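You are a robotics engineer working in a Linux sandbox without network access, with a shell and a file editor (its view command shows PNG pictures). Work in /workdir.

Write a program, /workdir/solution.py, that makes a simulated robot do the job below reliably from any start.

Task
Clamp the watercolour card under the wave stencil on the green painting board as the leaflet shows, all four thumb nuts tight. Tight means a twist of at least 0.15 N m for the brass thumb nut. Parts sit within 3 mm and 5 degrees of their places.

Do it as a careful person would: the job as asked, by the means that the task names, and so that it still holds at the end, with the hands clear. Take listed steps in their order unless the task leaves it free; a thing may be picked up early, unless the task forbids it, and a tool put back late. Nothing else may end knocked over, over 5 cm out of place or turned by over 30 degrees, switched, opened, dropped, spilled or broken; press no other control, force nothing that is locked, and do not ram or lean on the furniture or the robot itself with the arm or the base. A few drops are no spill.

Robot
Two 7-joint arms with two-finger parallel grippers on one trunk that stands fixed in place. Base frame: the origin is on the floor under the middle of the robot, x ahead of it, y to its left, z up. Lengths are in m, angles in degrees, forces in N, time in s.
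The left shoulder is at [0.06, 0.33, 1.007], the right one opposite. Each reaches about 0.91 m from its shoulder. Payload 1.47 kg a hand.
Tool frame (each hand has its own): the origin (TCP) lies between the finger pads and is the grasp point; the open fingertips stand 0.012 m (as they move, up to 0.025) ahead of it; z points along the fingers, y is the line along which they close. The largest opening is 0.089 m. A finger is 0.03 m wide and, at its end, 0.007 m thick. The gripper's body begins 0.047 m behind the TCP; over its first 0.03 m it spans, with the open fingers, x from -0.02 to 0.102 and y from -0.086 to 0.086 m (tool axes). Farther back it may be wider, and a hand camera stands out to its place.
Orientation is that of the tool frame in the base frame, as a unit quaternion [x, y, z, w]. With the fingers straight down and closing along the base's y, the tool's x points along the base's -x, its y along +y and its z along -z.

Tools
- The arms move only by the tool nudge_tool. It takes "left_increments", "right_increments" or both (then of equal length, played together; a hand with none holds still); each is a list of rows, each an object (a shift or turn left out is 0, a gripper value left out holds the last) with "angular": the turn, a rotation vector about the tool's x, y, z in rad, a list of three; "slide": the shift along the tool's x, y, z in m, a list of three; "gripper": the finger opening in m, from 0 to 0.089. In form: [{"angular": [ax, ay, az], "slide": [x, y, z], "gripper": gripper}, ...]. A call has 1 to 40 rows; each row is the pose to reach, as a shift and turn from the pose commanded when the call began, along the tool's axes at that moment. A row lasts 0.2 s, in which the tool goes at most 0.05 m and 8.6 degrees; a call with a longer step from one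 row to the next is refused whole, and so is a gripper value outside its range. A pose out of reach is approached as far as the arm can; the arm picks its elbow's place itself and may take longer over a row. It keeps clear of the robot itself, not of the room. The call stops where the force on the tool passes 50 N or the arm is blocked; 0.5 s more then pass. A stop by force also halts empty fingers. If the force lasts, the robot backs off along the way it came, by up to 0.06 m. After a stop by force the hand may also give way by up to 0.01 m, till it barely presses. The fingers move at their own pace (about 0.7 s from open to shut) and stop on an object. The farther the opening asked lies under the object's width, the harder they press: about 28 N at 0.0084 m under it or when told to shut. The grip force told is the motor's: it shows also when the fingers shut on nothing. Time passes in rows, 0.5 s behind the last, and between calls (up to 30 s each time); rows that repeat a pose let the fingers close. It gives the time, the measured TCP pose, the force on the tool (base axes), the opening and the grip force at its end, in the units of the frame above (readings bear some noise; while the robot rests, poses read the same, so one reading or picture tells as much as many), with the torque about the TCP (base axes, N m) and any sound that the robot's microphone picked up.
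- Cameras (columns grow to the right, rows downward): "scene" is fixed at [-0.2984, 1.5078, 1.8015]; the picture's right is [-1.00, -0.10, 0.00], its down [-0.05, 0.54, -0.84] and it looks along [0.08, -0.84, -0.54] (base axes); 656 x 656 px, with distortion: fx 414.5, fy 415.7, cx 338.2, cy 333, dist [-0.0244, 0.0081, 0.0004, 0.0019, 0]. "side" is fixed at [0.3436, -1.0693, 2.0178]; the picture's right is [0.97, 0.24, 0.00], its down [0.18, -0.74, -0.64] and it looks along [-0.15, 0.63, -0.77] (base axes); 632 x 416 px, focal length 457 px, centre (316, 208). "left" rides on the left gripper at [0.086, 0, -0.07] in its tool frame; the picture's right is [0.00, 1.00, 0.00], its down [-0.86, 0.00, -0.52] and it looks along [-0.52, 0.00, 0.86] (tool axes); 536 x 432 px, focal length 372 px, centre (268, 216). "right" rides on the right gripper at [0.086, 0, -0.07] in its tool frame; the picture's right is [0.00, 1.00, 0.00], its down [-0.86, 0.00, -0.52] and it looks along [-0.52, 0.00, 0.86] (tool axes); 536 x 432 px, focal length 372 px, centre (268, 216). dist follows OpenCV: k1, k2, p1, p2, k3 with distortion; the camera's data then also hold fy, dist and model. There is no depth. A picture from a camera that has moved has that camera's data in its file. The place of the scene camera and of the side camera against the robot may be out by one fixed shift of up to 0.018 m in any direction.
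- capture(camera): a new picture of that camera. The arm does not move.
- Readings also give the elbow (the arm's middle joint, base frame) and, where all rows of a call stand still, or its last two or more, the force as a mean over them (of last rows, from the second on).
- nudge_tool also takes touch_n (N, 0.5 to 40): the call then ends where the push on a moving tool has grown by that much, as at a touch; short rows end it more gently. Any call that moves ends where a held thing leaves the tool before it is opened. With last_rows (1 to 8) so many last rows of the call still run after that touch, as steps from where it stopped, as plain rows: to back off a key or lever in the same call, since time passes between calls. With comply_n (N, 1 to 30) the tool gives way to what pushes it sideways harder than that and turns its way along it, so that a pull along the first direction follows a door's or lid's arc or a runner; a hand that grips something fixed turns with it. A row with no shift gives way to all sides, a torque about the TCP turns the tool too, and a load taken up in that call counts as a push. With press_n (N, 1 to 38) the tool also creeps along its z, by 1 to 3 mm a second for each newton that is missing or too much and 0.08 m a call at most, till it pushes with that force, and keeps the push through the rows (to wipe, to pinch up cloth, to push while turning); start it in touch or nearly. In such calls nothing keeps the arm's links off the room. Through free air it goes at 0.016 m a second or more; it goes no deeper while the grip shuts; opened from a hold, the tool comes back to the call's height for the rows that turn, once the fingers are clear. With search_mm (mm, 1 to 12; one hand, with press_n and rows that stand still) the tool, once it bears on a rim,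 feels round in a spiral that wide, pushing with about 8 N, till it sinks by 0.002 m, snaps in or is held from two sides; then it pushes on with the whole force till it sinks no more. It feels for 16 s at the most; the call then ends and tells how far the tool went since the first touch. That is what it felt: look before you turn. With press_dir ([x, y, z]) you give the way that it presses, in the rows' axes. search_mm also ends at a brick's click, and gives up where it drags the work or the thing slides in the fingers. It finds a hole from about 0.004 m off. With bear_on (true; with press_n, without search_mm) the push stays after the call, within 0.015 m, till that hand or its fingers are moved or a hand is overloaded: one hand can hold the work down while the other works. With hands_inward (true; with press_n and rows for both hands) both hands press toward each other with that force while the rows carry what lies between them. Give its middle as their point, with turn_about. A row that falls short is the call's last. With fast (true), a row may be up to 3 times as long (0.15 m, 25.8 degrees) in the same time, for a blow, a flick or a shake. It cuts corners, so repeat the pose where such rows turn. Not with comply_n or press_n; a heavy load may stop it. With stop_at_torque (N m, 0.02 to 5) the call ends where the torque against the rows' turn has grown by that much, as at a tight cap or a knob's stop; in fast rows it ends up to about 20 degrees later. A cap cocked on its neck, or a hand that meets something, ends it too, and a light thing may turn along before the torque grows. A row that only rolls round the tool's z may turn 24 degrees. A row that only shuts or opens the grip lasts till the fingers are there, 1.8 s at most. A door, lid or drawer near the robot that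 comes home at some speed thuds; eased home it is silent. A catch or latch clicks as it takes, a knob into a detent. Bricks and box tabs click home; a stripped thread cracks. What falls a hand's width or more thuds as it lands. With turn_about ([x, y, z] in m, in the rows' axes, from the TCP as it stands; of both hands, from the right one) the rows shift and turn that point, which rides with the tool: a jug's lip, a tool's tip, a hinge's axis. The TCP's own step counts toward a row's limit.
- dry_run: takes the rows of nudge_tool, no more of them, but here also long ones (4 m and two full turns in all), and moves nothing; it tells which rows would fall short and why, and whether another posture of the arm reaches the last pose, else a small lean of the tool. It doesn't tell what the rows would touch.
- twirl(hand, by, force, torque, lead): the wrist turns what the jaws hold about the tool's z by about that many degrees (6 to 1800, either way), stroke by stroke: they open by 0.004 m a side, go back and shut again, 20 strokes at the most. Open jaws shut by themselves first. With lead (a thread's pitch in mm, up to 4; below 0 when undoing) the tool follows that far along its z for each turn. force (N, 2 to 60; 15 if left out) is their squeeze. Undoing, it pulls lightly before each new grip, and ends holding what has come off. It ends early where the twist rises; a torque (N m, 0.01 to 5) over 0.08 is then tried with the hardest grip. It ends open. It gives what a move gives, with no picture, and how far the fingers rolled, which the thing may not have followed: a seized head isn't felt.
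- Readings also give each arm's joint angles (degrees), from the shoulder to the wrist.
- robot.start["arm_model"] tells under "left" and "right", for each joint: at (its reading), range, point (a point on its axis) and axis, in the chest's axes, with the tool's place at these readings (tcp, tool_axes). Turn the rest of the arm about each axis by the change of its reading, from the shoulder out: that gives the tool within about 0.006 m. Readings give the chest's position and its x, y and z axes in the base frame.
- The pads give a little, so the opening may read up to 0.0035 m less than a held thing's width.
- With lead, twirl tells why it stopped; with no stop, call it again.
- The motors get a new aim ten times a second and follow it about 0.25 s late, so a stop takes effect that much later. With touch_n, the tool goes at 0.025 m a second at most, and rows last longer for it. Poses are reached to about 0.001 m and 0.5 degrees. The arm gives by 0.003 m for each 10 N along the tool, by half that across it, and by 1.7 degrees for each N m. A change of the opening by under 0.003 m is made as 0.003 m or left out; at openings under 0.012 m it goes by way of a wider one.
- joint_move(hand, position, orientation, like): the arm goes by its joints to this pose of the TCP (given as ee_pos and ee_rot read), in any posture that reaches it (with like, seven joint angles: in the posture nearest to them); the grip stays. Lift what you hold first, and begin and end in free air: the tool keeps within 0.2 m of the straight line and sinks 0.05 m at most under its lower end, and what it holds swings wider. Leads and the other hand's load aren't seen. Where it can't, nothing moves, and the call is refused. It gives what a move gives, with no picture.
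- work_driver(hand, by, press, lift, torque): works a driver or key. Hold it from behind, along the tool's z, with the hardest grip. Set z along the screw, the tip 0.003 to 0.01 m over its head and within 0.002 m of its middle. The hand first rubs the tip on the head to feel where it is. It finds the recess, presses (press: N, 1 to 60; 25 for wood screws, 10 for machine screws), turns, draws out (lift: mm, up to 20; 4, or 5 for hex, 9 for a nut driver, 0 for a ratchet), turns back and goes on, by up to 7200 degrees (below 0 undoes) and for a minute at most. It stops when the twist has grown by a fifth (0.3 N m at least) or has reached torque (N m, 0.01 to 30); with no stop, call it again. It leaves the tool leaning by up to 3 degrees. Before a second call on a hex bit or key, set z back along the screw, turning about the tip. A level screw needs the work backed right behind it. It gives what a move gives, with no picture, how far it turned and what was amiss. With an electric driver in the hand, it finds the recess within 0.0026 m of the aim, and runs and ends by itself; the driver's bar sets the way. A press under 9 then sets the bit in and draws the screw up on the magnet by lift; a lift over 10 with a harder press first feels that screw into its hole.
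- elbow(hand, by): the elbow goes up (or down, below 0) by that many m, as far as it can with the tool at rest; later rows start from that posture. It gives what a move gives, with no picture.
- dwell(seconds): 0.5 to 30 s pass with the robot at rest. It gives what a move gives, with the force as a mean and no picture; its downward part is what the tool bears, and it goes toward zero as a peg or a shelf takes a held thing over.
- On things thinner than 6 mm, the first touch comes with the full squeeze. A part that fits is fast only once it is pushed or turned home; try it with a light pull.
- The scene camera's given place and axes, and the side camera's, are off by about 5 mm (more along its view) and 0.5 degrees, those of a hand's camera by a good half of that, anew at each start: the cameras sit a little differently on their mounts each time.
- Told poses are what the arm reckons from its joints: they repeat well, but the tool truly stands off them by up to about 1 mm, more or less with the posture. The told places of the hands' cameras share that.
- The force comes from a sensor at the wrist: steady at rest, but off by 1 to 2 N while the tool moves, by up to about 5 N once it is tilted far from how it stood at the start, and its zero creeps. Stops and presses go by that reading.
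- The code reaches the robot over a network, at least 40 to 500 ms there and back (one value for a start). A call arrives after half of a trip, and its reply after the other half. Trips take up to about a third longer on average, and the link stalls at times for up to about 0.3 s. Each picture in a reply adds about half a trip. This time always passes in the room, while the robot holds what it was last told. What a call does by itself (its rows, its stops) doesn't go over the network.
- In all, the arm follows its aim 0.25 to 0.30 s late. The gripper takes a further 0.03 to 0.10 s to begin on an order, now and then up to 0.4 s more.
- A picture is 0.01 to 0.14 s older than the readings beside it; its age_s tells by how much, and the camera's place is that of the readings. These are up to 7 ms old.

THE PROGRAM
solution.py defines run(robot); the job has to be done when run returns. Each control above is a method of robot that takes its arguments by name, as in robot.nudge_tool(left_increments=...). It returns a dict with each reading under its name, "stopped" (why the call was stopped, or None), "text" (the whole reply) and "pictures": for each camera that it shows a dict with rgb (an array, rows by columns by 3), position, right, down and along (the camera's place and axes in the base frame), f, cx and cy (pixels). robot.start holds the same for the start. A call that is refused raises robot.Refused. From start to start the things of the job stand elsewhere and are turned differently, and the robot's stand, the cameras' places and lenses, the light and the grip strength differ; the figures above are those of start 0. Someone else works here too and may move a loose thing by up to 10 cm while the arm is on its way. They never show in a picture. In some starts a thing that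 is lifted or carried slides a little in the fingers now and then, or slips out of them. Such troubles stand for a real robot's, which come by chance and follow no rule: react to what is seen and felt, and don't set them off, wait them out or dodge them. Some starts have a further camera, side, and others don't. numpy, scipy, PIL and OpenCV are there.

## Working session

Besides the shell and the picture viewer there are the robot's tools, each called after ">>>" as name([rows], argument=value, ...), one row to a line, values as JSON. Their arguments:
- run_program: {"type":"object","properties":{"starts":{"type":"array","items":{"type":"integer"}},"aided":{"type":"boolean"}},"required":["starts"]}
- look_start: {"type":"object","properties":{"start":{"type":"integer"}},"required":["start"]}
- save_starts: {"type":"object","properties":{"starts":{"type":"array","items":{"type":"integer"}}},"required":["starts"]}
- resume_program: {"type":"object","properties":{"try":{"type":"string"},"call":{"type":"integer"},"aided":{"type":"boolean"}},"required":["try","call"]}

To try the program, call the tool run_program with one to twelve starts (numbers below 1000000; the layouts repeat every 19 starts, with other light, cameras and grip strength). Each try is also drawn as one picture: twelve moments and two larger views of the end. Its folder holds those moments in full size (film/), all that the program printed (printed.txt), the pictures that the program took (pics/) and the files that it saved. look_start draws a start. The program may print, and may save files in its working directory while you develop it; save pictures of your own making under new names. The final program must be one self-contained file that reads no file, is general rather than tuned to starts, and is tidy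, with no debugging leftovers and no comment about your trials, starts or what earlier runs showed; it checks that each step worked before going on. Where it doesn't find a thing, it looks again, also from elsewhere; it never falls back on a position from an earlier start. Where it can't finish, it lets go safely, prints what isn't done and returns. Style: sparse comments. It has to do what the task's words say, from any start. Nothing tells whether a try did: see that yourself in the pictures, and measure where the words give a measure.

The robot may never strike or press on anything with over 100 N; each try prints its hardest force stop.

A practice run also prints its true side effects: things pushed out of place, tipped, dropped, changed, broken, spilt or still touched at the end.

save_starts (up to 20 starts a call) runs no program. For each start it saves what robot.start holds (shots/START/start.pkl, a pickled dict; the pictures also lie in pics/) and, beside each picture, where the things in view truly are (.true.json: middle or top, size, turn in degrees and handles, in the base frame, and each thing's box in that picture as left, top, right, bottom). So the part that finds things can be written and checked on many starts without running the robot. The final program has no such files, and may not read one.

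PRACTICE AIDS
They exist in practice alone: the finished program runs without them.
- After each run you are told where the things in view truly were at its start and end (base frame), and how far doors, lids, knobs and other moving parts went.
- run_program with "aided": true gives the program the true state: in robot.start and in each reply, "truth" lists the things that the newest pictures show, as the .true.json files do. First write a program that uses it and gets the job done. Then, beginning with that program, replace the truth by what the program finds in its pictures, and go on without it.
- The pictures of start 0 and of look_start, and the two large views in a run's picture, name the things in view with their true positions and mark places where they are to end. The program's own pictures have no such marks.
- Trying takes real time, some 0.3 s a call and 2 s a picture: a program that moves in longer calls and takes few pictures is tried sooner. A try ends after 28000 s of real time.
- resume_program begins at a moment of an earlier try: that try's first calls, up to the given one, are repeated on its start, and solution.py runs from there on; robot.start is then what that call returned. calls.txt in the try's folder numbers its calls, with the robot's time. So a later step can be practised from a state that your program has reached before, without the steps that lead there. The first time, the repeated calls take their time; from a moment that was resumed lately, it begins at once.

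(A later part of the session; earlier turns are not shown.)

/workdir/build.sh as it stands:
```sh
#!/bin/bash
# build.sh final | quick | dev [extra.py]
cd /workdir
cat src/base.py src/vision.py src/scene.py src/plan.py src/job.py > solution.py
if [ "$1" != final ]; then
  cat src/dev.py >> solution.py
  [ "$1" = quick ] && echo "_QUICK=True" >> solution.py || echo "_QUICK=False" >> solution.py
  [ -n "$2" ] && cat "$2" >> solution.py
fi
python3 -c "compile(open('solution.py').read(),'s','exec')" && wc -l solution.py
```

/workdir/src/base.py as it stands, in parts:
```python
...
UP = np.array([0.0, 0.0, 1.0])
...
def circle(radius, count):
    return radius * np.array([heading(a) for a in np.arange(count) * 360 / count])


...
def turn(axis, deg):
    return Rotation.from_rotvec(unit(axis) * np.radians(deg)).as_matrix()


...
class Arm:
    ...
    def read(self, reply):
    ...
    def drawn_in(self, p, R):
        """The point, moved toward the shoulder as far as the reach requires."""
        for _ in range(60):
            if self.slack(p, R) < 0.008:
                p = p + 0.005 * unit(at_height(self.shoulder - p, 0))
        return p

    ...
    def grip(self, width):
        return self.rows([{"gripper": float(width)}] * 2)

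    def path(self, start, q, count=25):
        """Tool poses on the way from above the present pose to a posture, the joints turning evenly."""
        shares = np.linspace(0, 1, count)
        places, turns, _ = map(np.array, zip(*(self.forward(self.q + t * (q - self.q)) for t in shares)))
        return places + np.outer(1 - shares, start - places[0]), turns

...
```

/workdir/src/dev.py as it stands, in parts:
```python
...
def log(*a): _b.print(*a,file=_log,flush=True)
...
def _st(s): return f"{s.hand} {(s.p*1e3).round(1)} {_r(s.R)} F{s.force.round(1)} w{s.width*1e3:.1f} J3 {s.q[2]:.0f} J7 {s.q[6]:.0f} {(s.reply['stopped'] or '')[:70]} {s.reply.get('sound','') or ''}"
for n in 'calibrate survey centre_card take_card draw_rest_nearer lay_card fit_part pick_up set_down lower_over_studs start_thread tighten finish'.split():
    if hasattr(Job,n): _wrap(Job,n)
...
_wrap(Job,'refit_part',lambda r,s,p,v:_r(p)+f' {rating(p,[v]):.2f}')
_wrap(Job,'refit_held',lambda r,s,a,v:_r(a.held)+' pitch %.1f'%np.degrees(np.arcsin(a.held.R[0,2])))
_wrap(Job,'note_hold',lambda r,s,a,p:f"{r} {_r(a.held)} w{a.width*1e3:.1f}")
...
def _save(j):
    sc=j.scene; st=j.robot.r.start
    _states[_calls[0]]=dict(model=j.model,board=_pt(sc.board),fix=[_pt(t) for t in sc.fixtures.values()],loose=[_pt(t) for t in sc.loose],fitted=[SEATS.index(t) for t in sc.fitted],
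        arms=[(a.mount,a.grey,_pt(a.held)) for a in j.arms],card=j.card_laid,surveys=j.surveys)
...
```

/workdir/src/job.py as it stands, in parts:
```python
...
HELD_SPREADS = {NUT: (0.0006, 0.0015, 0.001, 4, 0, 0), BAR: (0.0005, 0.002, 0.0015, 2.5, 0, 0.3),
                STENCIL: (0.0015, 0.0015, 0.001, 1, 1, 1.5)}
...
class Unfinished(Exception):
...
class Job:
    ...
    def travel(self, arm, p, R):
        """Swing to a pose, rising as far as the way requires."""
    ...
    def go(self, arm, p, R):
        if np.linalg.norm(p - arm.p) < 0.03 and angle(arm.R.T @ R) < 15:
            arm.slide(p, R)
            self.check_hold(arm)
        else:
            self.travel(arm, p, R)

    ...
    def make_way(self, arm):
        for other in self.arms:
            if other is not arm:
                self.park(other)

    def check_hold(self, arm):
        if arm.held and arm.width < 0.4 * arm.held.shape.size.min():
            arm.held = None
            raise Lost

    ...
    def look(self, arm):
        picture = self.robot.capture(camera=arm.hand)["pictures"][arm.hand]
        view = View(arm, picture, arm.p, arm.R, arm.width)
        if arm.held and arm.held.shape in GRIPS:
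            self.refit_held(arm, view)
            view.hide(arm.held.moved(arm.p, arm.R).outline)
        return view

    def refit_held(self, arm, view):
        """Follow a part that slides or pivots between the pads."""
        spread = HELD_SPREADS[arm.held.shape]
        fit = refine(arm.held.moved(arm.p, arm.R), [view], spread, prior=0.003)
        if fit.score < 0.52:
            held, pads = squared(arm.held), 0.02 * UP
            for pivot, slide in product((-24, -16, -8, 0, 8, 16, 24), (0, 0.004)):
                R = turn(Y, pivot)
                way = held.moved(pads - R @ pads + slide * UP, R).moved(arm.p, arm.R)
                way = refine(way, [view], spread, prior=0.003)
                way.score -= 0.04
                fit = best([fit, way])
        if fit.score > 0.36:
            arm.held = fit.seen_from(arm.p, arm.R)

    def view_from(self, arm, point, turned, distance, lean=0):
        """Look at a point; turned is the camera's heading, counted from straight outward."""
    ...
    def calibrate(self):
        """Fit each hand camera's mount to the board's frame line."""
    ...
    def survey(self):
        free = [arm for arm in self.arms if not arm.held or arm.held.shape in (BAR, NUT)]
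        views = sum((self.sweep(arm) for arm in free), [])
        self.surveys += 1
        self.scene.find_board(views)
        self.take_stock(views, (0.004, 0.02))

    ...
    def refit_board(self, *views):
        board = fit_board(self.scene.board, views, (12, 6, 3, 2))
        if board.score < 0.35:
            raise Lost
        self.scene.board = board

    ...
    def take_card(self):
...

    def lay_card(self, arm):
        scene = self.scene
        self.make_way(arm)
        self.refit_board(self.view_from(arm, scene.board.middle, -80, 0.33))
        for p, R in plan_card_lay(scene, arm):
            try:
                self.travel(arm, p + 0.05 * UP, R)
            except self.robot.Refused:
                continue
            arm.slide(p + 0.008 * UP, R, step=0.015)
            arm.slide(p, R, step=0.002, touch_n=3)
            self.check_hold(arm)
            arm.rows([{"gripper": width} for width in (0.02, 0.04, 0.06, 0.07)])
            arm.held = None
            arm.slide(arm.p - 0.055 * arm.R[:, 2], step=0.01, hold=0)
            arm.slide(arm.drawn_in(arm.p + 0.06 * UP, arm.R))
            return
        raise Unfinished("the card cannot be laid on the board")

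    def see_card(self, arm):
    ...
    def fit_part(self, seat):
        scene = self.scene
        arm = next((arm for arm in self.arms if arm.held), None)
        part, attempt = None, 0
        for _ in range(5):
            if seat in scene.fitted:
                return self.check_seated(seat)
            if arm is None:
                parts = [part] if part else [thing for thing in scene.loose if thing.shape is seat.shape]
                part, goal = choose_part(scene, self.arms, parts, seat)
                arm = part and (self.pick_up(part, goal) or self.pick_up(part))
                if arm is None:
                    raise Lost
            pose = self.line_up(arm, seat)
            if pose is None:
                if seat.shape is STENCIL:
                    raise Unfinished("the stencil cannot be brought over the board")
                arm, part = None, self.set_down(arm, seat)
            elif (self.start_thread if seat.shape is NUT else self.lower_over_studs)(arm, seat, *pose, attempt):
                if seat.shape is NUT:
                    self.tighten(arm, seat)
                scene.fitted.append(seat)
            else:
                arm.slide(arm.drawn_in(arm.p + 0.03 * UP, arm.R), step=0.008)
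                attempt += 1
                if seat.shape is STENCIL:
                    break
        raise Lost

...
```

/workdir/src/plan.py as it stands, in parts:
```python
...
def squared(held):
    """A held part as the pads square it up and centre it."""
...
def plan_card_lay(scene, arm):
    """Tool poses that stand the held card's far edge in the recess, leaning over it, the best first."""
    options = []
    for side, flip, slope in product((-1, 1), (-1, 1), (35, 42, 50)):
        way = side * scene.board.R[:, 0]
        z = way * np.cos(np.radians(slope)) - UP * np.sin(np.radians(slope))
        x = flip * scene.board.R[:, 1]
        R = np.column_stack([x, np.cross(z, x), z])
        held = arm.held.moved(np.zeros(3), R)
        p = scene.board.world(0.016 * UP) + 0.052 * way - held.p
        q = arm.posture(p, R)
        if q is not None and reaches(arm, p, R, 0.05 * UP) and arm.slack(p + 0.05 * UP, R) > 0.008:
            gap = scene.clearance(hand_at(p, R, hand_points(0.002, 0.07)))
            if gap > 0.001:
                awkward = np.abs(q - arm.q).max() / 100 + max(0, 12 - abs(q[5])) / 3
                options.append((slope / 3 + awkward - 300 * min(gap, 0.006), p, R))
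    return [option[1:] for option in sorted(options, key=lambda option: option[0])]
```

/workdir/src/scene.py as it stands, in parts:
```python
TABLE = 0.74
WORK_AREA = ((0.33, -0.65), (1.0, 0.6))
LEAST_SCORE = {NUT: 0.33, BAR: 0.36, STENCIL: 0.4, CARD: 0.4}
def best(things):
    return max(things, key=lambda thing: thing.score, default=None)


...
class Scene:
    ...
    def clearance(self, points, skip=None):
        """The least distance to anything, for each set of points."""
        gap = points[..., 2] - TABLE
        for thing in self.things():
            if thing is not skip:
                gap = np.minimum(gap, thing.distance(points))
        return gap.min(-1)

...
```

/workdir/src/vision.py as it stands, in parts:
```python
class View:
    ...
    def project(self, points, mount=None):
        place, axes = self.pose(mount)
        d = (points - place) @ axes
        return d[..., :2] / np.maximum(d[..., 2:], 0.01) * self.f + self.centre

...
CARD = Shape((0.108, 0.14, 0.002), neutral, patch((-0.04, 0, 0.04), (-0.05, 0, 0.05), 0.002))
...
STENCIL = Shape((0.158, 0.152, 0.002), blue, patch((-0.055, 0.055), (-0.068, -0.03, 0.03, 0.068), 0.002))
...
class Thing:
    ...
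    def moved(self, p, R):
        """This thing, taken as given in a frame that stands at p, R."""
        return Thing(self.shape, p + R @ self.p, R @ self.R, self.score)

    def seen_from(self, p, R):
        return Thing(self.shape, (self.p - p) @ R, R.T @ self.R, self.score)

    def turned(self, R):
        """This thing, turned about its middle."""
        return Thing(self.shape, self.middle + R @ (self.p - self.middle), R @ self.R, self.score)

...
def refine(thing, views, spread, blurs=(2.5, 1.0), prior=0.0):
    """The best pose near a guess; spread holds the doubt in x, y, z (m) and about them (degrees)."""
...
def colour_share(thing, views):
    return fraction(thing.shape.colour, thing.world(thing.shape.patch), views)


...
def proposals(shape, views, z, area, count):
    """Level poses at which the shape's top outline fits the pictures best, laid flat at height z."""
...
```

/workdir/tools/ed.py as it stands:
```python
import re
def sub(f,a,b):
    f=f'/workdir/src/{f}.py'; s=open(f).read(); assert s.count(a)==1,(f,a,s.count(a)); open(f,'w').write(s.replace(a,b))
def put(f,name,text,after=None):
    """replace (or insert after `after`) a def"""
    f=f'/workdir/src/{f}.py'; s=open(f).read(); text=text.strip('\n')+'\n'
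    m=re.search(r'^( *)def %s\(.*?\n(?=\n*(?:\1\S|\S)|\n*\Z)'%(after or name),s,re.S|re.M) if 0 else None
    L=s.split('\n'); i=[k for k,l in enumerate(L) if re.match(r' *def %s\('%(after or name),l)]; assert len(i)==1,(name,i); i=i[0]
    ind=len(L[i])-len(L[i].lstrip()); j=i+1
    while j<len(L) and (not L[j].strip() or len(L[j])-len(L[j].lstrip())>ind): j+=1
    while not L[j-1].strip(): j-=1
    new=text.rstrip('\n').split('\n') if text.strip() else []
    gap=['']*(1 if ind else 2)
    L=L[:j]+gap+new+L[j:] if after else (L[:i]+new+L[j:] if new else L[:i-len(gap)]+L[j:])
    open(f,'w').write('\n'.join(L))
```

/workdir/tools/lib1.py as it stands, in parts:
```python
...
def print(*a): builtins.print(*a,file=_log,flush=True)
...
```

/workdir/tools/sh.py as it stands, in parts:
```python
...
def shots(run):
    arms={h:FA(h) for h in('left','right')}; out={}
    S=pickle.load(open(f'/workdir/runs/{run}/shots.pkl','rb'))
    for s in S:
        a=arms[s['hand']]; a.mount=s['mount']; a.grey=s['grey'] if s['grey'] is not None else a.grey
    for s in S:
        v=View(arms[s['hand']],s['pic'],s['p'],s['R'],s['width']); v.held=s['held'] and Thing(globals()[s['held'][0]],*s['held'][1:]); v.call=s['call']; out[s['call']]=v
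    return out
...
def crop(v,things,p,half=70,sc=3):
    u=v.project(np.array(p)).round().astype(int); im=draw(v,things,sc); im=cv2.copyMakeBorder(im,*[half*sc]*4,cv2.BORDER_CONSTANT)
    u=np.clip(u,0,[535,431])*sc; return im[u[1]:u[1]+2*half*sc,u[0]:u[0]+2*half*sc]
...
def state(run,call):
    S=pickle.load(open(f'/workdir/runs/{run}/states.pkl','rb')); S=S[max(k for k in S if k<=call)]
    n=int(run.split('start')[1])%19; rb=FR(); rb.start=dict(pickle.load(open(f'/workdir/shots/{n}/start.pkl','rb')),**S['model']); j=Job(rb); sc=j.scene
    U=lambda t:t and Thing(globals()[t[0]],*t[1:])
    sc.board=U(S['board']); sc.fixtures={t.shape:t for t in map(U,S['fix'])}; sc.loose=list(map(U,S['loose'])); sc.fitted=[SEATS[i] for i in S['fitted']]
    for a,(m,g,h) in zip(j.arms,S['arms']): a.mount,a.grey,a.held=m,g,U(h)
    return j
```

```bash
cd /workdir; python3 - <<'E'
import sys; sys.path.insert(0,'tools')
from ed import *
put('job','refit_held','''
    def refit_held(self, arm, view):
        """Follow a part that slides or pivots between the pads."""
        spread = HELD_SPREADS[arm.held.shape]
        fit = refine(arm.held.moved(arm.p, arm.R), [view], spread, prior=0.003)
        if fit.score < 0.52:
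            held, pads, down = squared(arm.held), 0.02 * UP, -arm.R[2] * [1, 0, 1]
            for pivot, slide in product((-24, -16, -8, 0, 8, 16, 24), (0, 0.004, 0.008, 0.012)):
                R = turn(Y, pivot)
                way = held.moved(pads - R @ pads + slide * down, R).moved(arm.p, arm.R)
                way = refine(way, [view], spread, prior=0.003)
                way.score -= 0.04
                fit = best([fit, way])
        if fit.score > 0.36:
            arm.held = fit.seen_from(arm.p, arm.R)
''')
sub('job','''                if seat.shape is STENCIL:
                    break
''','''                if seat.shape is STENCIL and attempt > 1:
                    break
''')
put('job','lay_card','''
    def lay_card(self, arm):
        self.make_way(arm)
        for rise in (0.05, 0.03):
            pose = plan_card_lay(self.scene, arm)
            if pose is None:
                raise Unfinished("the card cannot be laid on the board")
            p, R = pose
            self.go(arm, p + rise * UP, R)
            if rise > 0.04:
                self.refit_board(self.look(arm))
        arm.slide(p + 0.008 * UP, R, step=0.015)
        arm.slide(p, R, step=0.002, touch_n=3)
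        self.check_hold(arm)
        arm.rows([{"gripper": width} for width in (0.02, 0.04, 0.06, 0.07)])
        arm.held = None
        arm.slide(arm.p - 0.055 * arm.R[:, 2], step=0.01, hold=0)
        arm.slide(arm.drawn_in(arm.p + 0.06 * UP, arm.R))
''')
sub('plan','''    return [option[1:] for option in sorted(options, key=lambda option: option[0])]''','''    return min(options, key=lambda option: option[0])[1:] if options else None''')
sub('plan','''"""Tool poses that stand the held card's far edge in the recess, leaning over it, the best first."""''','''"""The tool pose that stands the held card's far edge in the recess, leaning over it, or None."""''')
E
cat > src/exp5.py <<'E'

def _EXP(j):
    j.calibrate()
    rng=np.random.default_rng(int(abs(j.scene.board.p[0])*1e7)%10000)
    arm=j.take_card()
    p,R=plan_card_lay(j.scene,arm)
    u=rng.uniform(-0.15,1.0)
    if u>0:
        follow=arm.follow
        def part(q):
            places,turns=arm.path(arm.p,q,12); k=max(1,int(u*11))
            rows=[{"slide":(arm.R.T@(a-arm.p)).tolist(),"angular":Rotation.from_matrix(arm.R.T@b).as_rotvec().tolist()} for a,b in zip(*[x[1:] for x in arm.path(arm.p,q,39)])]
            k=max(1,int(u*37)); rows=rows[:k+2]; rows[k-1]['gripper']=0.008
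            arm.rows(rows); raise Unfinished
        arm.follow=part
        try: j.travel(arm,p+0.05*UP,R)
        except Unfinished: pass
        arm.follow=follow
    arm.grip(0.012); arm.held=None
    j.robot.dwell(seconds=1.5)
    log('DROPPED u %.2f'%u,_st(arm),'call',_calls[0])
    _save(j)
    j.survey()
    r=j.robot.capture(camera='scene')
    for t in r.get('truth',[]):
        if 'card' in t['name']: _b.print('u%.2f'%u,t['centre'],t['yaw'],t['tilt'],t['foot_top_z'])
E
./build.sh dev src/exp5.py
```

```text
1632 solution.py
```

>>> run_program(starts=[76,77,78,79,80,81,82,83,84,85,86,87], aided=true)

```text
start 76: the program ran to its end; ended at 266 s after 124 calls; force stops 0; side effects: none; picture: runs/023_start76/film.png
truly, at the start (base frame, m): green painting board middle [0.647, 0.035, 0.759], turned -91.0 degrees; stiff watercolour card middle [0.689, 0.255, 0.806], turned 173.0 degrees; wave stencil middle [0.568, 0.27, 0.767], turned -97.0 degrees; clamp bar middle [0.535, -0.102, 0.745], turned -79.0 degrees; clamp bar middle [0.591, -0.182, 0.753], turned -96.0 degrees; brass thumb nut middle [0.595, -0.322, 0.755], turned -127.0 degrees; brass thumb nut middle [0.502, -0.26, 0.751], turned 144.0 degrees; brass thumb nut middle [0.65, -0.331, 0.755], turned 99.0 degrees; brass thumb nut middle [0.709, -0.264, 0.751], turned -112.0 degrees; stencil rest middle [0.596, 0.267, 0.754], turned -97.0 degrees; clamp board middle [0.608, -0.25, 0.744], turned -101.0 degrees
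truly, at the end (base frame, m): green painting board middle [0.647, 0.035, 0.759], turned -91.0 degrees; stiff watercolour card middle [0.623, -0.013, 0.771], turned 69.0 degrees; wave stencil middle [0.568, 0.27, 0.767], turned -97.0 degrees; clamp bar middle [0.535, -0.102, 0.745], turned -79.0 degrees; clamp bar middle [0.591, -0.182, 0.753], turned -96.0 degrees; brass thumb nut middle [0.595, -0.322, 0.755], turned -127.0 degrees; brass thumb nut middle [0.502, -0.26, 0.751], turned 144.0 degrees; brass thumb nut middle [0.65, -0.331, 0.755], turned 99.0 degrees; brass thumb nut middle [0.709, -0.264, 0.751], turned -112.0 degrees; large red pan middle [0.697, -0.492, 0.748], turned -94.0 degrees; large green pan middle [0.697, -0.552, 0.748], turned -84.0 degrees
u0.82 [0.623, -0.013, 0.771] 69.0 165 [0.756, 0.787]

start 77: the program ran to its end; ended at 285 s after 123 calls; force stops 0; side effects: none; picture: runs/023_start77/film.png
truly, at the start (base frame, m): green painting board middle [0.62, -0.065, 0.759], turned 9.0 degrees; stiff watercolour card middle [0.711, 0.171, 0.806], turned -178.0 degrees; wave stencil middle [0.589, 0.167, 0.767], turned -88.0 degrees; clamp bar middle [0.561, -0.259, 0.753], turned -85.0 degrees; clamp bar middle [0.621, -0.304, 0.753], turned -88.0 degrees; brass thumb nut middle [0.486, -0.312, 0.747], turned 2.0 degrees; brass thumb nut middle [0.522, -0.374, 0.751], turned 157.0 degrees; brass thumb nut middle [0.577, -0.376, 0.755], turned 140.0 degrees; brass thumb nut middle [0.774, -0.376, 0.747], turned -58.0 degrees; stencil rest middle [0.617, 0.168, 0.754], turned -88.0 degrees; clamp board middle [0.622, -0.318, 0.744], turned -88.0 degrees
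truly, at the end (base frame, m): green painting board middle [0.62, -0.065, 0.759], turned 9.0 degrees; stiff watercolour card middle [0.71, 0.058, 0.769], turned 56.0 degrees; wave stencil middle [0.587, 0.167, 0.767], turned -89.0 degrees; clamp bar middle [0.561, -0.259, 0.753], turned -85.0 degrees; clamp bar middle [0.621, -0.304, 0.753], turned -88.0 degrees; brass thumb nut middle [0.486, -0.312, 0.747], turned 2.0 degrees; brass thumb nut middle [0.522, -0.374, 0.751], turned 157.0 degrees; brass thumb nut middle [0.577, -0.376, 0.755], turned 140.0 degrees; brass thumb nut middle [0.774, -0.376, 0.747], turned -58.0 degrees; clamp board middle [0.622, -0.318, 0.744], turned -88.0 degrees; large blue pan middle [0.697, -0.532, 0.748], turned -88.0 degrees
u0.59 [0.71, 0.058, 0.769] 56.0 20 [0.742, 0.796]

start 78: the program ran to its end; ended at 312 s after 124 calls; force stops 0; side effects: none; picture: runs/023_start78/film.png
truly, at the start (base frame, m): green painting board middle [0.544, -0.026, 0.759], turned -52.0 degrees; stiff watercolour card middle [0.694, 0.225, 0.806], turned -180.0 degrees; wave stencil middle [0.572, 0.225, 0.767], turned -90.0 degrees; clamp bar middle [0.6, -0.199, 0.753], turned -90.0 degrees; clamp bar middle [0.634, -0.245, 0.753], turned 81.0 degrees; brass thumb nut middle [0.668, -0.38, 0.747], turned -89.0 degrees; brass thumb nut middle [0.509, -0.279, 0.755], turned -146.0 degrees; brass thumb nut middle [0.511, -0.364, 0.749], turned -72.0 degrees; brass thumb nut middle [0.827, -0.263, 0.747], turned -34.0 degrees; stencil rest middle [0.6, 0.225, 0.754], turned -90.0 degrees; clamp board middle [0.6, -0.265, 0.744], turned -90.0 degrees; painting board leaflet middle [0.878, 0.104, 0.873], turned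 -86.0 degrees
truly, at the end (base frame, m): green painting board middle [0.544, -0.026, 0.759], turned -52.0 degrees; stiff watercolour card middle [0.756, 0.174, 0.77], turned -180.0 degrees; wave stencil middle [0.572, 0.225, 0.767], turned -90.0 degrees; clamp bar middle [0.6, -0.199, 0.753], turned -90.0 degrees; clamp bar middle [0.634, -0.245, 0.753], turned 81.0 degrees; brass thumb nut middle [0.668, -0.38, 0.747], turned -89.0 degrees; brass thumb nut middle [0.509, -0.279, 0.755], turned -146.0 degrees; brass thumb nut middle [0.511, -0.364, 0.749], turned -72.0 degrees; brass thumb nut middle [0.827, -0.263, 0.747], turned -34.0 degrees; large blue pan middle [0.697, -0.482, 0.748], turned -88.0 degrees; large red pan middle [0.697, -0.542, 0.748], turned -94.0 degrees
u0.49 [0.756, 0.174, 0.77] -180.0 33 [0.74, 0.8]

start 79: the program ran to its end; ended at 278 s after 126 calls; force stops 0; side effects: none; picture: runs/023_start79/film.png
truly, at the start (base frame, m): green painting board middle [0.674, 0.096, 0.759], turned -10.0 degrees; stiff watercolour card middle [0.744, 0.325, 0.806], turned -180.0 degrees; wave stencil middle [0.622, 0.325, 0.767], turned -90.0 degrees; clamp bar middle [0.679, -0.125, 0.753], turned -102.0 degrees; clamp bar middle [0.668, -0.176, 0.753], turned -102.0 degrees; brass thumb nut middle [0.712, -0.272, 0.755], turned -59.0 degrees; brass thumb nut middle [0.534, -0.268, 0.747], turned 12.0 degrees; brass thumb nut middle [0.564, -0.166, 0.749], turned 147.0 degrees; brass thumb nut middle [0.73, -0.056, 0.747], turned 74.0 degrees; clamp board middle [0.665, -0.189, 0.744], turned -102.0 degrees; stencil rest middle [0.65, 0.325, 0.754], turned -90.0 degrees; large blue pan middle [0.747, -0.382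, 0.748], turned -88.0 degrees; large red pan middle [0.747, -0.442, 0.748], turned -94.0 degrees; large pink pan middle [0.82, -0.382, 0.748], turned -84.0 degrees; large green pan middle [0.747, -0.502, 0.748], turned -84.0 degrees; large black pan middle [0.82, -0.442, 0.748], turned -87.0 degrees
truly, at the end (base frame, m): green painting board middle [0.674, 0.096, 0.759], turned -10.0 degrees; stiff watercolour card middle [0.782, 0.21, 0.763], turned 12.0 degrees; wave stencil middle [0.622, 0.325, 0.767], turned -90.0 degrees; clamp bar middle [0.679, -0.125, 0.753], turned -102.0 degrees; clamp bar middle [0.668, -0.176, 0.753], turned -102.0 degrees; brass thumb nut middle [0.712, -0.272, 0.755], turned -59.0 degrees; brass thumb nut middle [0.534, -0.268, 0.747], turned 12.0 degrees; brass thumb nut middle [0.564, -0.166, 0.749], turned 147.0 degrees; brass thumb nut middle [0.73, -0.056, 0.747], turned 74.0 degrees
u0.20 [0.782, 0.21, 0.763] 12.0 158 [0.74, 0.785]

start 80: the program ran to its end; ended at 269 s after 122 calls; force stops 0; side effects: none; picture: runs/023_start80/film.png
truly, at the start (base frame, m): green painting board middle [0.572, 0.101, 0.759], turned 94.0 degrees; stiff watercolour card middle [0.694, 0.325, 0.806], turned -180.0 degrees; wave stencil middle [0.572, 0.325, 0.767], turned -90.0 degrees; clamp bar middle [0.554, -0.12, 0.753], turned -86.0 degrees; clamp bar middle [0.557, -0.172, 0.753], turned -86.0 degrees; brass thumb nut middle [0.612, -0.046, 0.747], turned -86.0 degrees; brass thumb nut middle [0.627, -0.27, 0.755], turned 9.0 degrees; brass thumb nut middle [0.563, -0.05, 0.747], turned -47.0 degrees; brass thumb nut middle [0.721, -0.264, 0.747], turned 45.0 degrees; clamp board middle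 [0.558, -0.186, 0.744], turned -86.0 degrees; stencil rest middle [0.6, 0.325, 0.754], turned -90.0 degrees; large blue pan middle [0.697, -0.382, 0.748], turned -88.0 degrees
truly, at the end (base frame, m): green painting board middle [0.572, 0.101, 0.759], turned 94.0 degrees; stiff watercolour card middle [0.599, 0.125, 0.769], turned -101.0 degrees; wave stencil middle [0.572, 0.325, 0.767], turned -90.0 degrees; clamp bar middle [0.554, -0.12, 0.753], turned -86.0 degrees; clamp bar middle [0.557, -0.172, 0.753], turned -86.0 degrees; brass thumb nut middle [0.612, -0.046, 0.747], turned -86.0 degrees; brass thumb nut middle [0.627, -0.27, 0.755], turned 9.0 degrees; brass thumb nut middle [0.563, -0.05, 0.747], turned -47.0 degrees; brass thumb nut middle [0.721, -0.264, 0.747], turned 45.0 degrees; stencil rest middle [0.6, 0.325, 0.754], turned -90.0 degrees; large green pan middle [0.697, -0.502, 0.748], turned -84.0 degrees; large red pan middle [0.697, -0.442, 0.748], turned -94.0 degrees
u0.86 [0.599, 0.125, 0.769] -101.0 11 [0.756, 0.781]

start 81: the program ran to its end; ended at 292 s after 123 calls; force stops 0; side effects: none; picture: runs/023_start81/film.png
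truly, at the start (base frame, m): green painting board middle [0.703, -0.055, 0.759], turned -98.0 degrees; stiff watercolour card middle [0.763, 0.167, 0.806], turned 177.0 degrees; wave stencil middle [0.641, 0.173, 0.767], turned -93.0 degrees; clamp bar middle [0.607, -0.21, 0.75], turned 71.0 degrees; clamp bar middle [0.536, -0.339, 0.745], turned -174.0 degrees; brass thumb nut middle [0.588, -0.43, 0.747], turned -87.0 degrees; brass thumb nut middle [0.635, -0.292, 0.755], turned -11.0 degrees; brass thumb nut middle [0.654, -0.431, 0.747], turned 50.0 degrees; brass thumb nut middle [0.741, -0.247, 0.755], turned 44.0 degrees; clamp board middle [0.65, -0.315, 0.744], turned -90.0 degrees; stencil rest middle [0.669, 0.172, 0.754], turned -93.0 degrees; large blue pan middle [0.747, -0.532, 0.748], turned -88.0 degrees; large red pan middle [0.747, -0.592, 0.748], turned -94.0 degrees
truly, at the end (base frame, m): green painting board middle [0.703, -0.055, 0.759], turned -98.0 degrees; stiff watercolour card middle [0.735, 0.03, 0.773], turned -134.0 degrees; wave stencil middle [0.641, 0.173, 0.767], turned -92.0 degrees; clamp bar middle [0.607, -0.21, 0.75], turned 71.0 degrees; clamp bar middle [0.536, -0.339, 0.745], turned -174.0 degrees; brass thumb nut middle [0.588, -0.43, 0.747], turned -87.0 degrees; brass thumb nut middle [0.635, -0.292, 0.755], turned -11.0 degrees; brass thumb nut middle [0.654, -0.431, 0.747], turned 50.0 degrees; brass thumb nut middle [0.741, -0.247, 0.755], turned 44.0 degrees
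u0.63 [0.735, 0.03, 0.773] -134.0 9 [0.758, 0.787]

start 82: the program ran to its end; ended at 280 s after 119 calls; force stops 0; side effects: none; picture: runs/023_start82/film.png
truly, at the start (base frame, m): green painting board middle [0.591, 0.041, 0.759], turned -91.0 degrees; stiff watercolour card middle [0.674, 0.262, 0.806], turned 173.0 degrees; wave stencil middle [0.553, 0.277, 0.767], turned -97.0 degrees; clamp bar middle [0.497, -0.117, 0.749], turned -77.0 degrees; clamp bar middle [0.6, -0.201, 0.753], turned -90.0 degrees; brass thumb nut middle [0.485, -0.23, 0.747], turned -138.0 degrees; brass thumb nut middle [0.639, -0.102, 0.747], turned -124.0 degrees; brass thumb nut middle [0.644, -0.253, 0.755], turned -22.0 degrees; brass thumb nut middle [0.763, -0.169, 0.747], turned -62.0 degrees; stencil rest middle [0.581, 0.273, 0.754], turned -97.0 degrees; clamp board middle [0.6, -0.215, 0.744], turned -90.0 degrees
truly, at the end (base frame, m): green painting board middle [0.591, 0.041, 0.759], turned -91.0 degrees; stiff watercolour card middle [0.587, 0.211, 0.764], turned -9.0 degrees; wave stencil middle [0.553, 0.277, 0.767], turned -97.0 degrees; clamp bar middle [0.497, -0.117, 0.749], turned -77.0 degrees; clamp bar middle [0.6, -0.201, 0.753], turned -90.0 degrees; brass thumb nut middle [0.485, -0.23, 0.747], turned -138.0 degrees; brass thumb nut middle [0.639, -0.102, 0.747], turned -124.0 degrees; brass thumb nut middle [0.644, -0.253, 0.755], turned -22.0 degrees; brass thumb nut middle [0.763, -0.169, 0.747], turned -62.0 degrees; large red pan middle [0.697, -0.492, 0.748], turned -94.0 degrees; large green pan middle [0.697, -0.552, 0.748], turned -84.0 degrees
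u0.15 [0.587, 0.211, 0.764] -9.0 165 [0.744, 0.784]

start 83: the program ran to its end; ended at 401 s after 168 calls; force stops 0; side effects: none; picture: runs/023_start83/film.png
truly, at the start (base frame, m): green painting board middle [0.684, -0.023, 0.759], turned 152.0 degrees; stiff watercolour card middle [0.794, 0.225, 0.806], turned -180.0 degrees; wave stencil middle [0.672, 0.225, 0.767], turned -90.0 degrees; clamp bar middle [0.757, -0.327, 0.753], turned 2.0 degrees; clamp bar middle [0.582, -0.367, 0.745], turned -180.0 degrees; brass thumb nut middle [0.657, -0.379, 0.751], turned -63.0 degrees; brass thumb nut middle [0.709, -0.293, 0.755], turned 163.0 degrees; brass thumb nut middle [0.586, -0.255, 0.747], turned -125.0 degrees; brass thumb nut middle [0.807, -0.207, 0.749], turned -24.0 degrees; clamp board middle [0.705, -0.281, 0.744], turned -88.0 degrees
truly, at the end (base frame, m): green painting board middle [0.684, -0.023, 0.759], turned 152.0 degrees; stiff watercolour card middle [0.863, 0.057, 0.762], turned -177.0 degrees; wave stencil middle [0.651, 0.225, 0.767], turned -90.0 degrees; clamp bar middle [0.757, -0.327, 0.753], turned 2.0 degrees; clamp bar middle [0.582, -0.367, 0.745], turned -180.0 degrees; brass thumb nut middle [0.657, -0.379, 0.751], turned -63.0 degrees; brass thumb nut middle [0.709, -0.293, 0.755], turned 163.0 degrees; brass thumb nut middle [0.586, -0.255, 0.747], turned -125.0 degrees; brass thumb nut middle [0.807, -0.207, 0.749], turned -24.0 degrees
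u0.78 [0.863, 0.057, 0.762] -177.0 23 [0.74, 0.784]

start 84: the program ran to its end; ended at 257 s after 119 calls; force stops 0; side effects: none; picture: runs/023_start84/film.png
truly, at the start (base frame, m): green painting board middle [0.512, 0.056, 0.759], turned 177.0 degrees; stiff watercolour card middle [0.694, 0.275, 0.806], turned -180.0 degrees; wave stencil middle [0.572, 0.275, 0.767], turned -90.0 degrees; clamp bar middle [0.6, -0.149, 0.753], turned -90.0 degrees; clamp bar middle [0.666, -0.248, 0.753], turned 180.0 degrees; brass thumb nut middle [0.483, -0.16, 0.747], turned -97.0 degrees; brass thumb nut middle [0.602, -0.314, 0.749], turned -15.0 degrees; brass thumb nut middle [0.505, -0.333, 0.747], turned 179.0 degrees; brass thumb nut middle [0.781, -0.236, 0.747], turned 2.0 degrees; stencil rest middle [0.6, 0.275, 0.754], turned -90.0 degrees; clamp board middle [0.6, -0.215, 0.744], turned -90.0 degrees
truly, at the end (base frame, m): green painting board middle [0.512, 0.056, 0.759], turned 177.0 degrees; stiff watercolour card middle [0.629, 0.141, 0.764], turned 10.0 degrees; wave stencil middle [0.57, 0.275, 0.767], turned -90.0 degrees; clamp bar middle [0.6, -0.149, 0.753], turned -90.0 degrees; clamp bar middle [0.666, -0.248, 0.753], turned 180.0 degrees; brass thumb nut middle [0.483, -0.16, 0.747], turned -97.0 degrees; brass thumb nut middle [0.602, -0.314, 0.749], turned -15.0 degrees; brass thumb nut middle [0.505, -0.333, 0.747], turned 179.0 degrees; brass thumb nut middle [0.781, -0.236, 0.747], turned 2.0 degrees; large red pan middle [0.697, -0.492, 0.748], turned -94.0 degrees; large green pan middle [0.697, -0.552, 0.748], turned -84.0 degrees
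u0.73 [0.629, 0.141, 0.764] 10.0 160 [0.74, 0.788]

start 85: the program ran to its end; ended at 259 s after 123 calls; force stops 0; side effects: none; picture: runs/023_start85/film.png
truly, at the start (base frame, m): green painting board middle [0.549, 0.023, 0.759], turned -115.0 degrees; stiff watercolour card middle [0.677, 0.27, 0.806], turned 177.0 degrees; wave stencil middle [0.555, 0.277, 0.767], turned -93.0 degrees; clamp bar middle [0.6, -0.149, 0.753], turned -90.0 degrees; clamp bar middle [0.6, -0.201, 0.753], turned -90.0 degrees; brass thumb nut middle [0.542, -0.334, 0.747], turned -119.0 degrees; brass thumb nut middle [0.632, -0.331, 0.747], turned 72.0 degrees; brass thumb nut middle [0.499, -0.269, 0.751], turned 63.0 degrees; brass thumb nut middle [0.762, -0.149, 0.747], turned 4.0 degrees; clamp board middle [0.6, -0.215, 0.744], turned -90.0 degrees; stencil rest middle [0.583, 0.275, 0.754], turned -93.0 degrees; large blue pan middle [0.697, -0.432, 0.748], turned -88.0 degrees; large red pan middle [0.697, -0.492, 0.748], turned -94.0 degrees; large pink pan middle [0.77, -0.432, 0.748], turned -84.0 degrees
truly, at the end (base frame, m): green painting board middle [0.549, 0.023, 0.759], turned -115.0 degrees; stiff watercolour card middle [0.674, 0.271, 0.806], turned 177.0 degrees; wave stencil middle [0.554, 0.277, 0.767], turned -93.0 degrees; clamp bar middle [0.6, -0.149, 0.753], turned -90.0 degrees; clamp bar middle [0.6, -0.201, 0.753], turned -90.0 degrees; brass thumb nut middle [0.542, -0.334, 0.747], turned -119.0 degrees; brass thumb nut middle [0.632, -0.331, 0.747], turned 72.0 degrees; brass thumb nut middle [0.499, -0.269, 0.751], turned 63.0 degrees; brass thumb nut middle [0.762, -0.149, 0.747], turned 4.0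 degrees; large red pan middle [0.697, -0.492, 0.748], turned -94.0 degrees; large green pan middle [0.697, -0.552, 0.748], turned -84.0 degrees
u-0.10 [0.674, 0.271, 0.806] 177.0 90 [0.752, 0.86]

start 86: the program ran to its end; ended at 275 s after 121 calls; force stops 0; side effects: none; picture: runs/023_start86/film.png
truly, at the start (base frame, m): green painting board middle [0.611, 0.028, 0.759], turned 123.0 degrees; stiff watercolour card middle [0.686, 0.274, 0.806], turned 180.0 degrees; wave stencil middle [0.564, 0.275, 0.767], turned -90.0 degrees; clamp bar middle [0.587, -0.146, 0.753], turned -90.0 degrees; clamp bar middle [0.514, -0.195, 0.753], turned -88.0 degrees; brass thumb nut middle [0.499, -0.293, 0.755], turned 156.0 degrees; brass thumb nut middle [0.637, -0.197, 0.755], turned 63.0 degrees; brass thumb nut middle [0.666, -0.34, 0.747], turned 106.0 degrees; brass thumb nut middle [0.846, -0.253, 0.747], turned 17.0 degrees; stencil rest middle [0.592, 0.274, 0.754], turned -90.0 degrees; clamp board middle [0.587, -0.212, 0.744], turned -90.0 degrees
truly, at the end (base frame, m): green painting board middle [0.611, 0.028, 0.759], turned 123.0 degrees; stiff watercolour card middle [0.596, -0.004, 0.77], turned -11.0 degrees; wave stencil middle [0.564, 0.275, 0.767], turned -90.0 degrees; clamp bar middle [0.587, -0.146, 0.753], turned -90.0 degrees; clamp bar middle [0.514, -0.195, 0.753], turned -88.0 degrees; brass thumb nut middle [0.499, -0.293, 0.755], turned 156.0 degrees; brass thumb nut middle [0.637, -0.197, 0.755], turned 63.0 degrees; brass thumb nut middle [0.666, -0.34, 0.747], turned 106.0 degrees; brass thumb nut middle [0.846, -0.253, 0.747], turned 17.0 degrees; large red pan middle [0.697, -0.492, 0.748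], turned -94.0 degrees; large green pan middle [0.697, -0.552, 0.748], turned -84.0 degrees
u0.63 [0.596, -0.004, 0.77] -11.0 10 [0.755, 0.785]

start 87: the program ran to its end; ended at 323 s after 130 calls; force stops 0; side effects: none; picture: runs/023_start87/film.png
truly, at the start (base frame, m): green painting board middle [0.647, 0.122, 0.759], turned 90.0 degrees; stiff watercolour card middle [0.687, 0.366, 0.806], turned -172.0 degrees; wave stencil middle [0.566, 0.349, 0.767], turned -82.0 degrees; clamp bar middle [0.481, -0.119, 0.745], turned 174.0 degrees; clamp bar middle [0.631, -0.09, 0.753], turned -63.0 degrees; brass thumb nut middle [0.563, -0.229, 0.747], turned -25.0 degrees; brass thumb nut middle [0.658, -0.234, 0.747], turned 99.0 degrees; brass thumb nut middle [0.566, -0.171, 0.755], turned 118.0 degrees; brass thumb nut middle [0.746, -0.059, 0.747], turned -21.0 degrees; clamp board middle [0.609, -0.117, 0.744], turned -90.0 degrees; stencil rest middle [0.594, 0.353, 0.754], turned -82.0 degrees; large blue pan middle [0.697, -0.332, 0.748], turned -88.0 degrees; large red pan middle [0.697, -0.392, 0.748], turned -94.0 degrees
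truly, at the end (base frame, m): green painting board middle [0.647, 0.122, 0.759], turned 90.0 degrees; stiff watercolour card middle [0.625, 0.31, 0.766], turned 8.0 degrees; wave stencil middle [0.566, 0.349, 0.767], turned -82.0 degrees; clamp bar middle [0.481, -0.119, 0.745], turned 174.0 degrees; clamp bar middle [0.631, -0.09, 0.753], turned -63.0 degrees; brass thumb nut middle [0.563, -0.229, 0.747], turned -25.0 degrees; brass thumb nut middle [0.658, -0.234, 0.747], turned 99.0 degrees; brass thumb nut middle [0.566, -0.171, 0.755], turned 118.0 degrees; brass thumb nut middle [0.746, -0.059, 0.747], turned -21.0 degrees; stencil rest middle [0.593, 0.353, 0.754], turned -82.0 degrees; large green pan middle [0.697, -0.452, 0.748], turned -84.0 degrees
u0.13 [0.625, 0.31, 0.766] 8.0 164 [0.75, 0.782]
```

```bash
cd /workdir; grep -h DROPPED runs/023*/log.txt | awk '{print $NF}' | tr '\n' ' '; cat > /tmp/a.py <<'E'
import sys,re; sys.path.insert(0,'/workdir/tools')
from sh import *
ims=[]
for n in (76,77,78,79,80,81,82,83,84,86,87):
    run=f'023_start{n}'; V=list(shots(run).values())[-9:]
    p=np.array(eval(re.search(r'\[.*?\]',open(f'runs/{run}/printed.txt').read())[0]))
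    v=min(V,key=lambda v:np.linalg.norm(v.project(p)-[268,170]))
    ims.append(crop(v,[],p,140,1))
ims.append(ims[0]*0)
cv2.imwrite('/workdir/view/a.png',np.vstack([np.hstack(ims[i:i+4]) for i in range(0,12,4)]))
E
python3 /tmp/a.py
```

```text
85 82 85 88 81 82 81 127 79 84 81 89 
```

View /workdir/view/a.png

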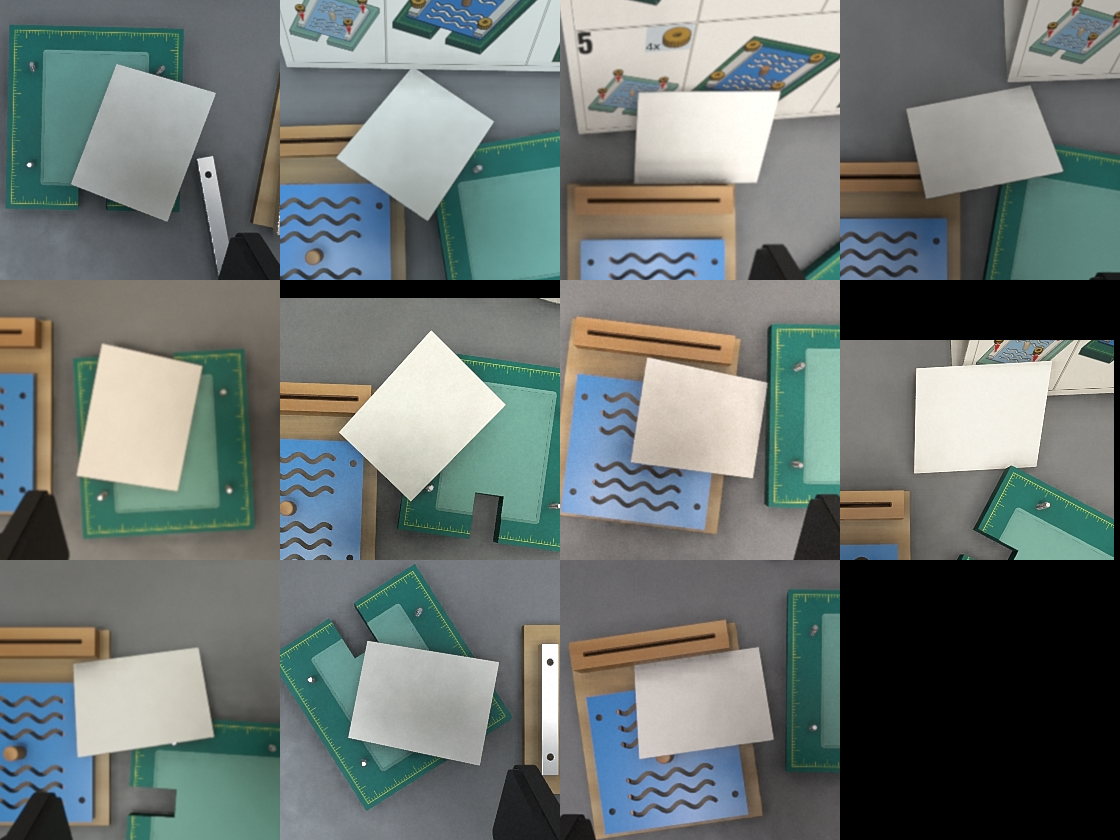

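```bash
cd /workdir; python3 - <<'E'
import sys; sys.path.insert(0,'tools')
from ed import *
put('scene','find_card','''
    def find_card(self, views, area):
        """The card wherever it lies, level or propped on something, or None."""
        fits = []
        for guess in [g for height in (0.002, 0.025) for g in proposals(CARD, views, TABLE + height, area, 3)]:
            ways = [guess] + [guess.turned(turn(axis, 20)) for axis in circle(1, 6)]
            ways = [refine(way, views, (0.006, 0.006, 0.006, 6, 6, 3), (4.0, 2.5)) for way in ways]
            fits.append(refine(best(ways), views, (0.002, 0.002, 0.002, 2, 2, 1), (1.5, 1.0)))
        fit = best(fit for fit in fits if colour_share(fit, views) > 0.8 and self.clearance(fit.outline) > -0.005)
        return fit if fit and fit.score > LEAST_SCORE[CARD] else None
''',after='find')
E
cat > tools/t15.py <<'E'
import sys,re; sys.path.insert(0,'/workdir/tools')
from sh import *
for n in sys.argv[1:]:
    run=f'023_start{n}'; V=list(shots(run).values())[-9:]; j=state(run,999)
    txt=open(f'runs/{run}/printed.txt').read().strip(); p=np.array(eval(re.search(r'\[.*?\]',txt)[0]))
    t0=time.time(); c=j.scene.find_card(V,WORK_AREA)
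    print(n,txt[6:],'->',r(c),c and ((c.middle-p)*1e3).round(1),'%.0fs'%(time.time()-t0),flush=True)
    pickle.dump(c and (c.p,c.R),open(f'/tmp/card{n}.pkl','wb'))
E
(python3 tools/t15.py 76 77 78 79 80 81 > /tmp/n1.txt & python3 tools/t15.py 82 83 84 85 86 87 > /tmp/n2.txt; wait); cat /tmp/n1.txt /tmp/n2.txt
```

```text
76 [0.623, -0.013, 0.771] 69.0 165 [0.756, 0.787] -> <[623.6 -13.7 770.3] y69.3 t14.5 s0.75> [ 0.7 -0.5  0.2] 14s
77 [0.71, 0.058, 0.769] 56.0 20 [0.742, 0.796] -> <[710.7  59.  768. ] y55.5 t19.4 s0.72> [ 1.   0.8 -0.1] 13s
78 [0.756, 0.174, 0.77] -180.0 33 [0.74, 0.8] -> <[757.2 172.6 769.2] y0.2 t32.8 s0.64> [ 0.6 -1.4  0.1] 15s
79 [0.782, 0.21, 0.763] 12.0 158 [0.74, 0.785] -> <[782.3 209.3 761.1] y11.5 t20.8 s0.72> [ 0.7 -0.6 -1. ] 13s
80 [0.599, 0.125, 0.769] -101.0 11 [0.756, 0.781] -> <[599.5 126.4 766.6] y79.3 t10.5 s0.72> [ 0.4  1.3 -1.4] 16s
81 [0.735, 0.03, 0.773] -134.0 9 [0.758, 0.787] -> <[735.9  29.9 771. ] y46.2 t9.4 s0.71> [ 0.8  0.  -1. ] 13s
82 [0.587, 0.211, 0.764] -9.0 165 [0.744, 0.784] -> <[586.8 209.6 763.5] y171.1 t14.8 s0.72> [-0.2 -1.7  0.4] 14s
83 [0.863, 0.057, 0.762] -177.0 23 [0.74, 0.784] -> <[863.9  57.7 760.1] y3.0 t22.9 s0.65> [ 0.5  0.7 -1. ] 13s
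84 [0.629, 0.141, 0.764] 10.0 160 [0.74, 0.788] -> <[627.8 140.8 761.3] y10.2 t18.2 s0.66> [-0.9 -0.2 -1.7] 13s
85  [0.674, 0.271, 0.806] 177.0 90 [0.752, 0.86] -> None None 10s
86 [0.596, -0.004, 0.77] -11.0 10 [0.755, 0.785] -> <[595.8  -5.1 768.9] y168.8 t10.2 s0.68> [-0.1 -0.9 -0.1] 15s
87 [0.625, 0.31, 0.766] 8.0 164 [0.75, 0.782] -> <[624.1 308.5 765.6] y8.4 t15.6 s0.77> [-0.6 -1.5  0.6] 13s
```

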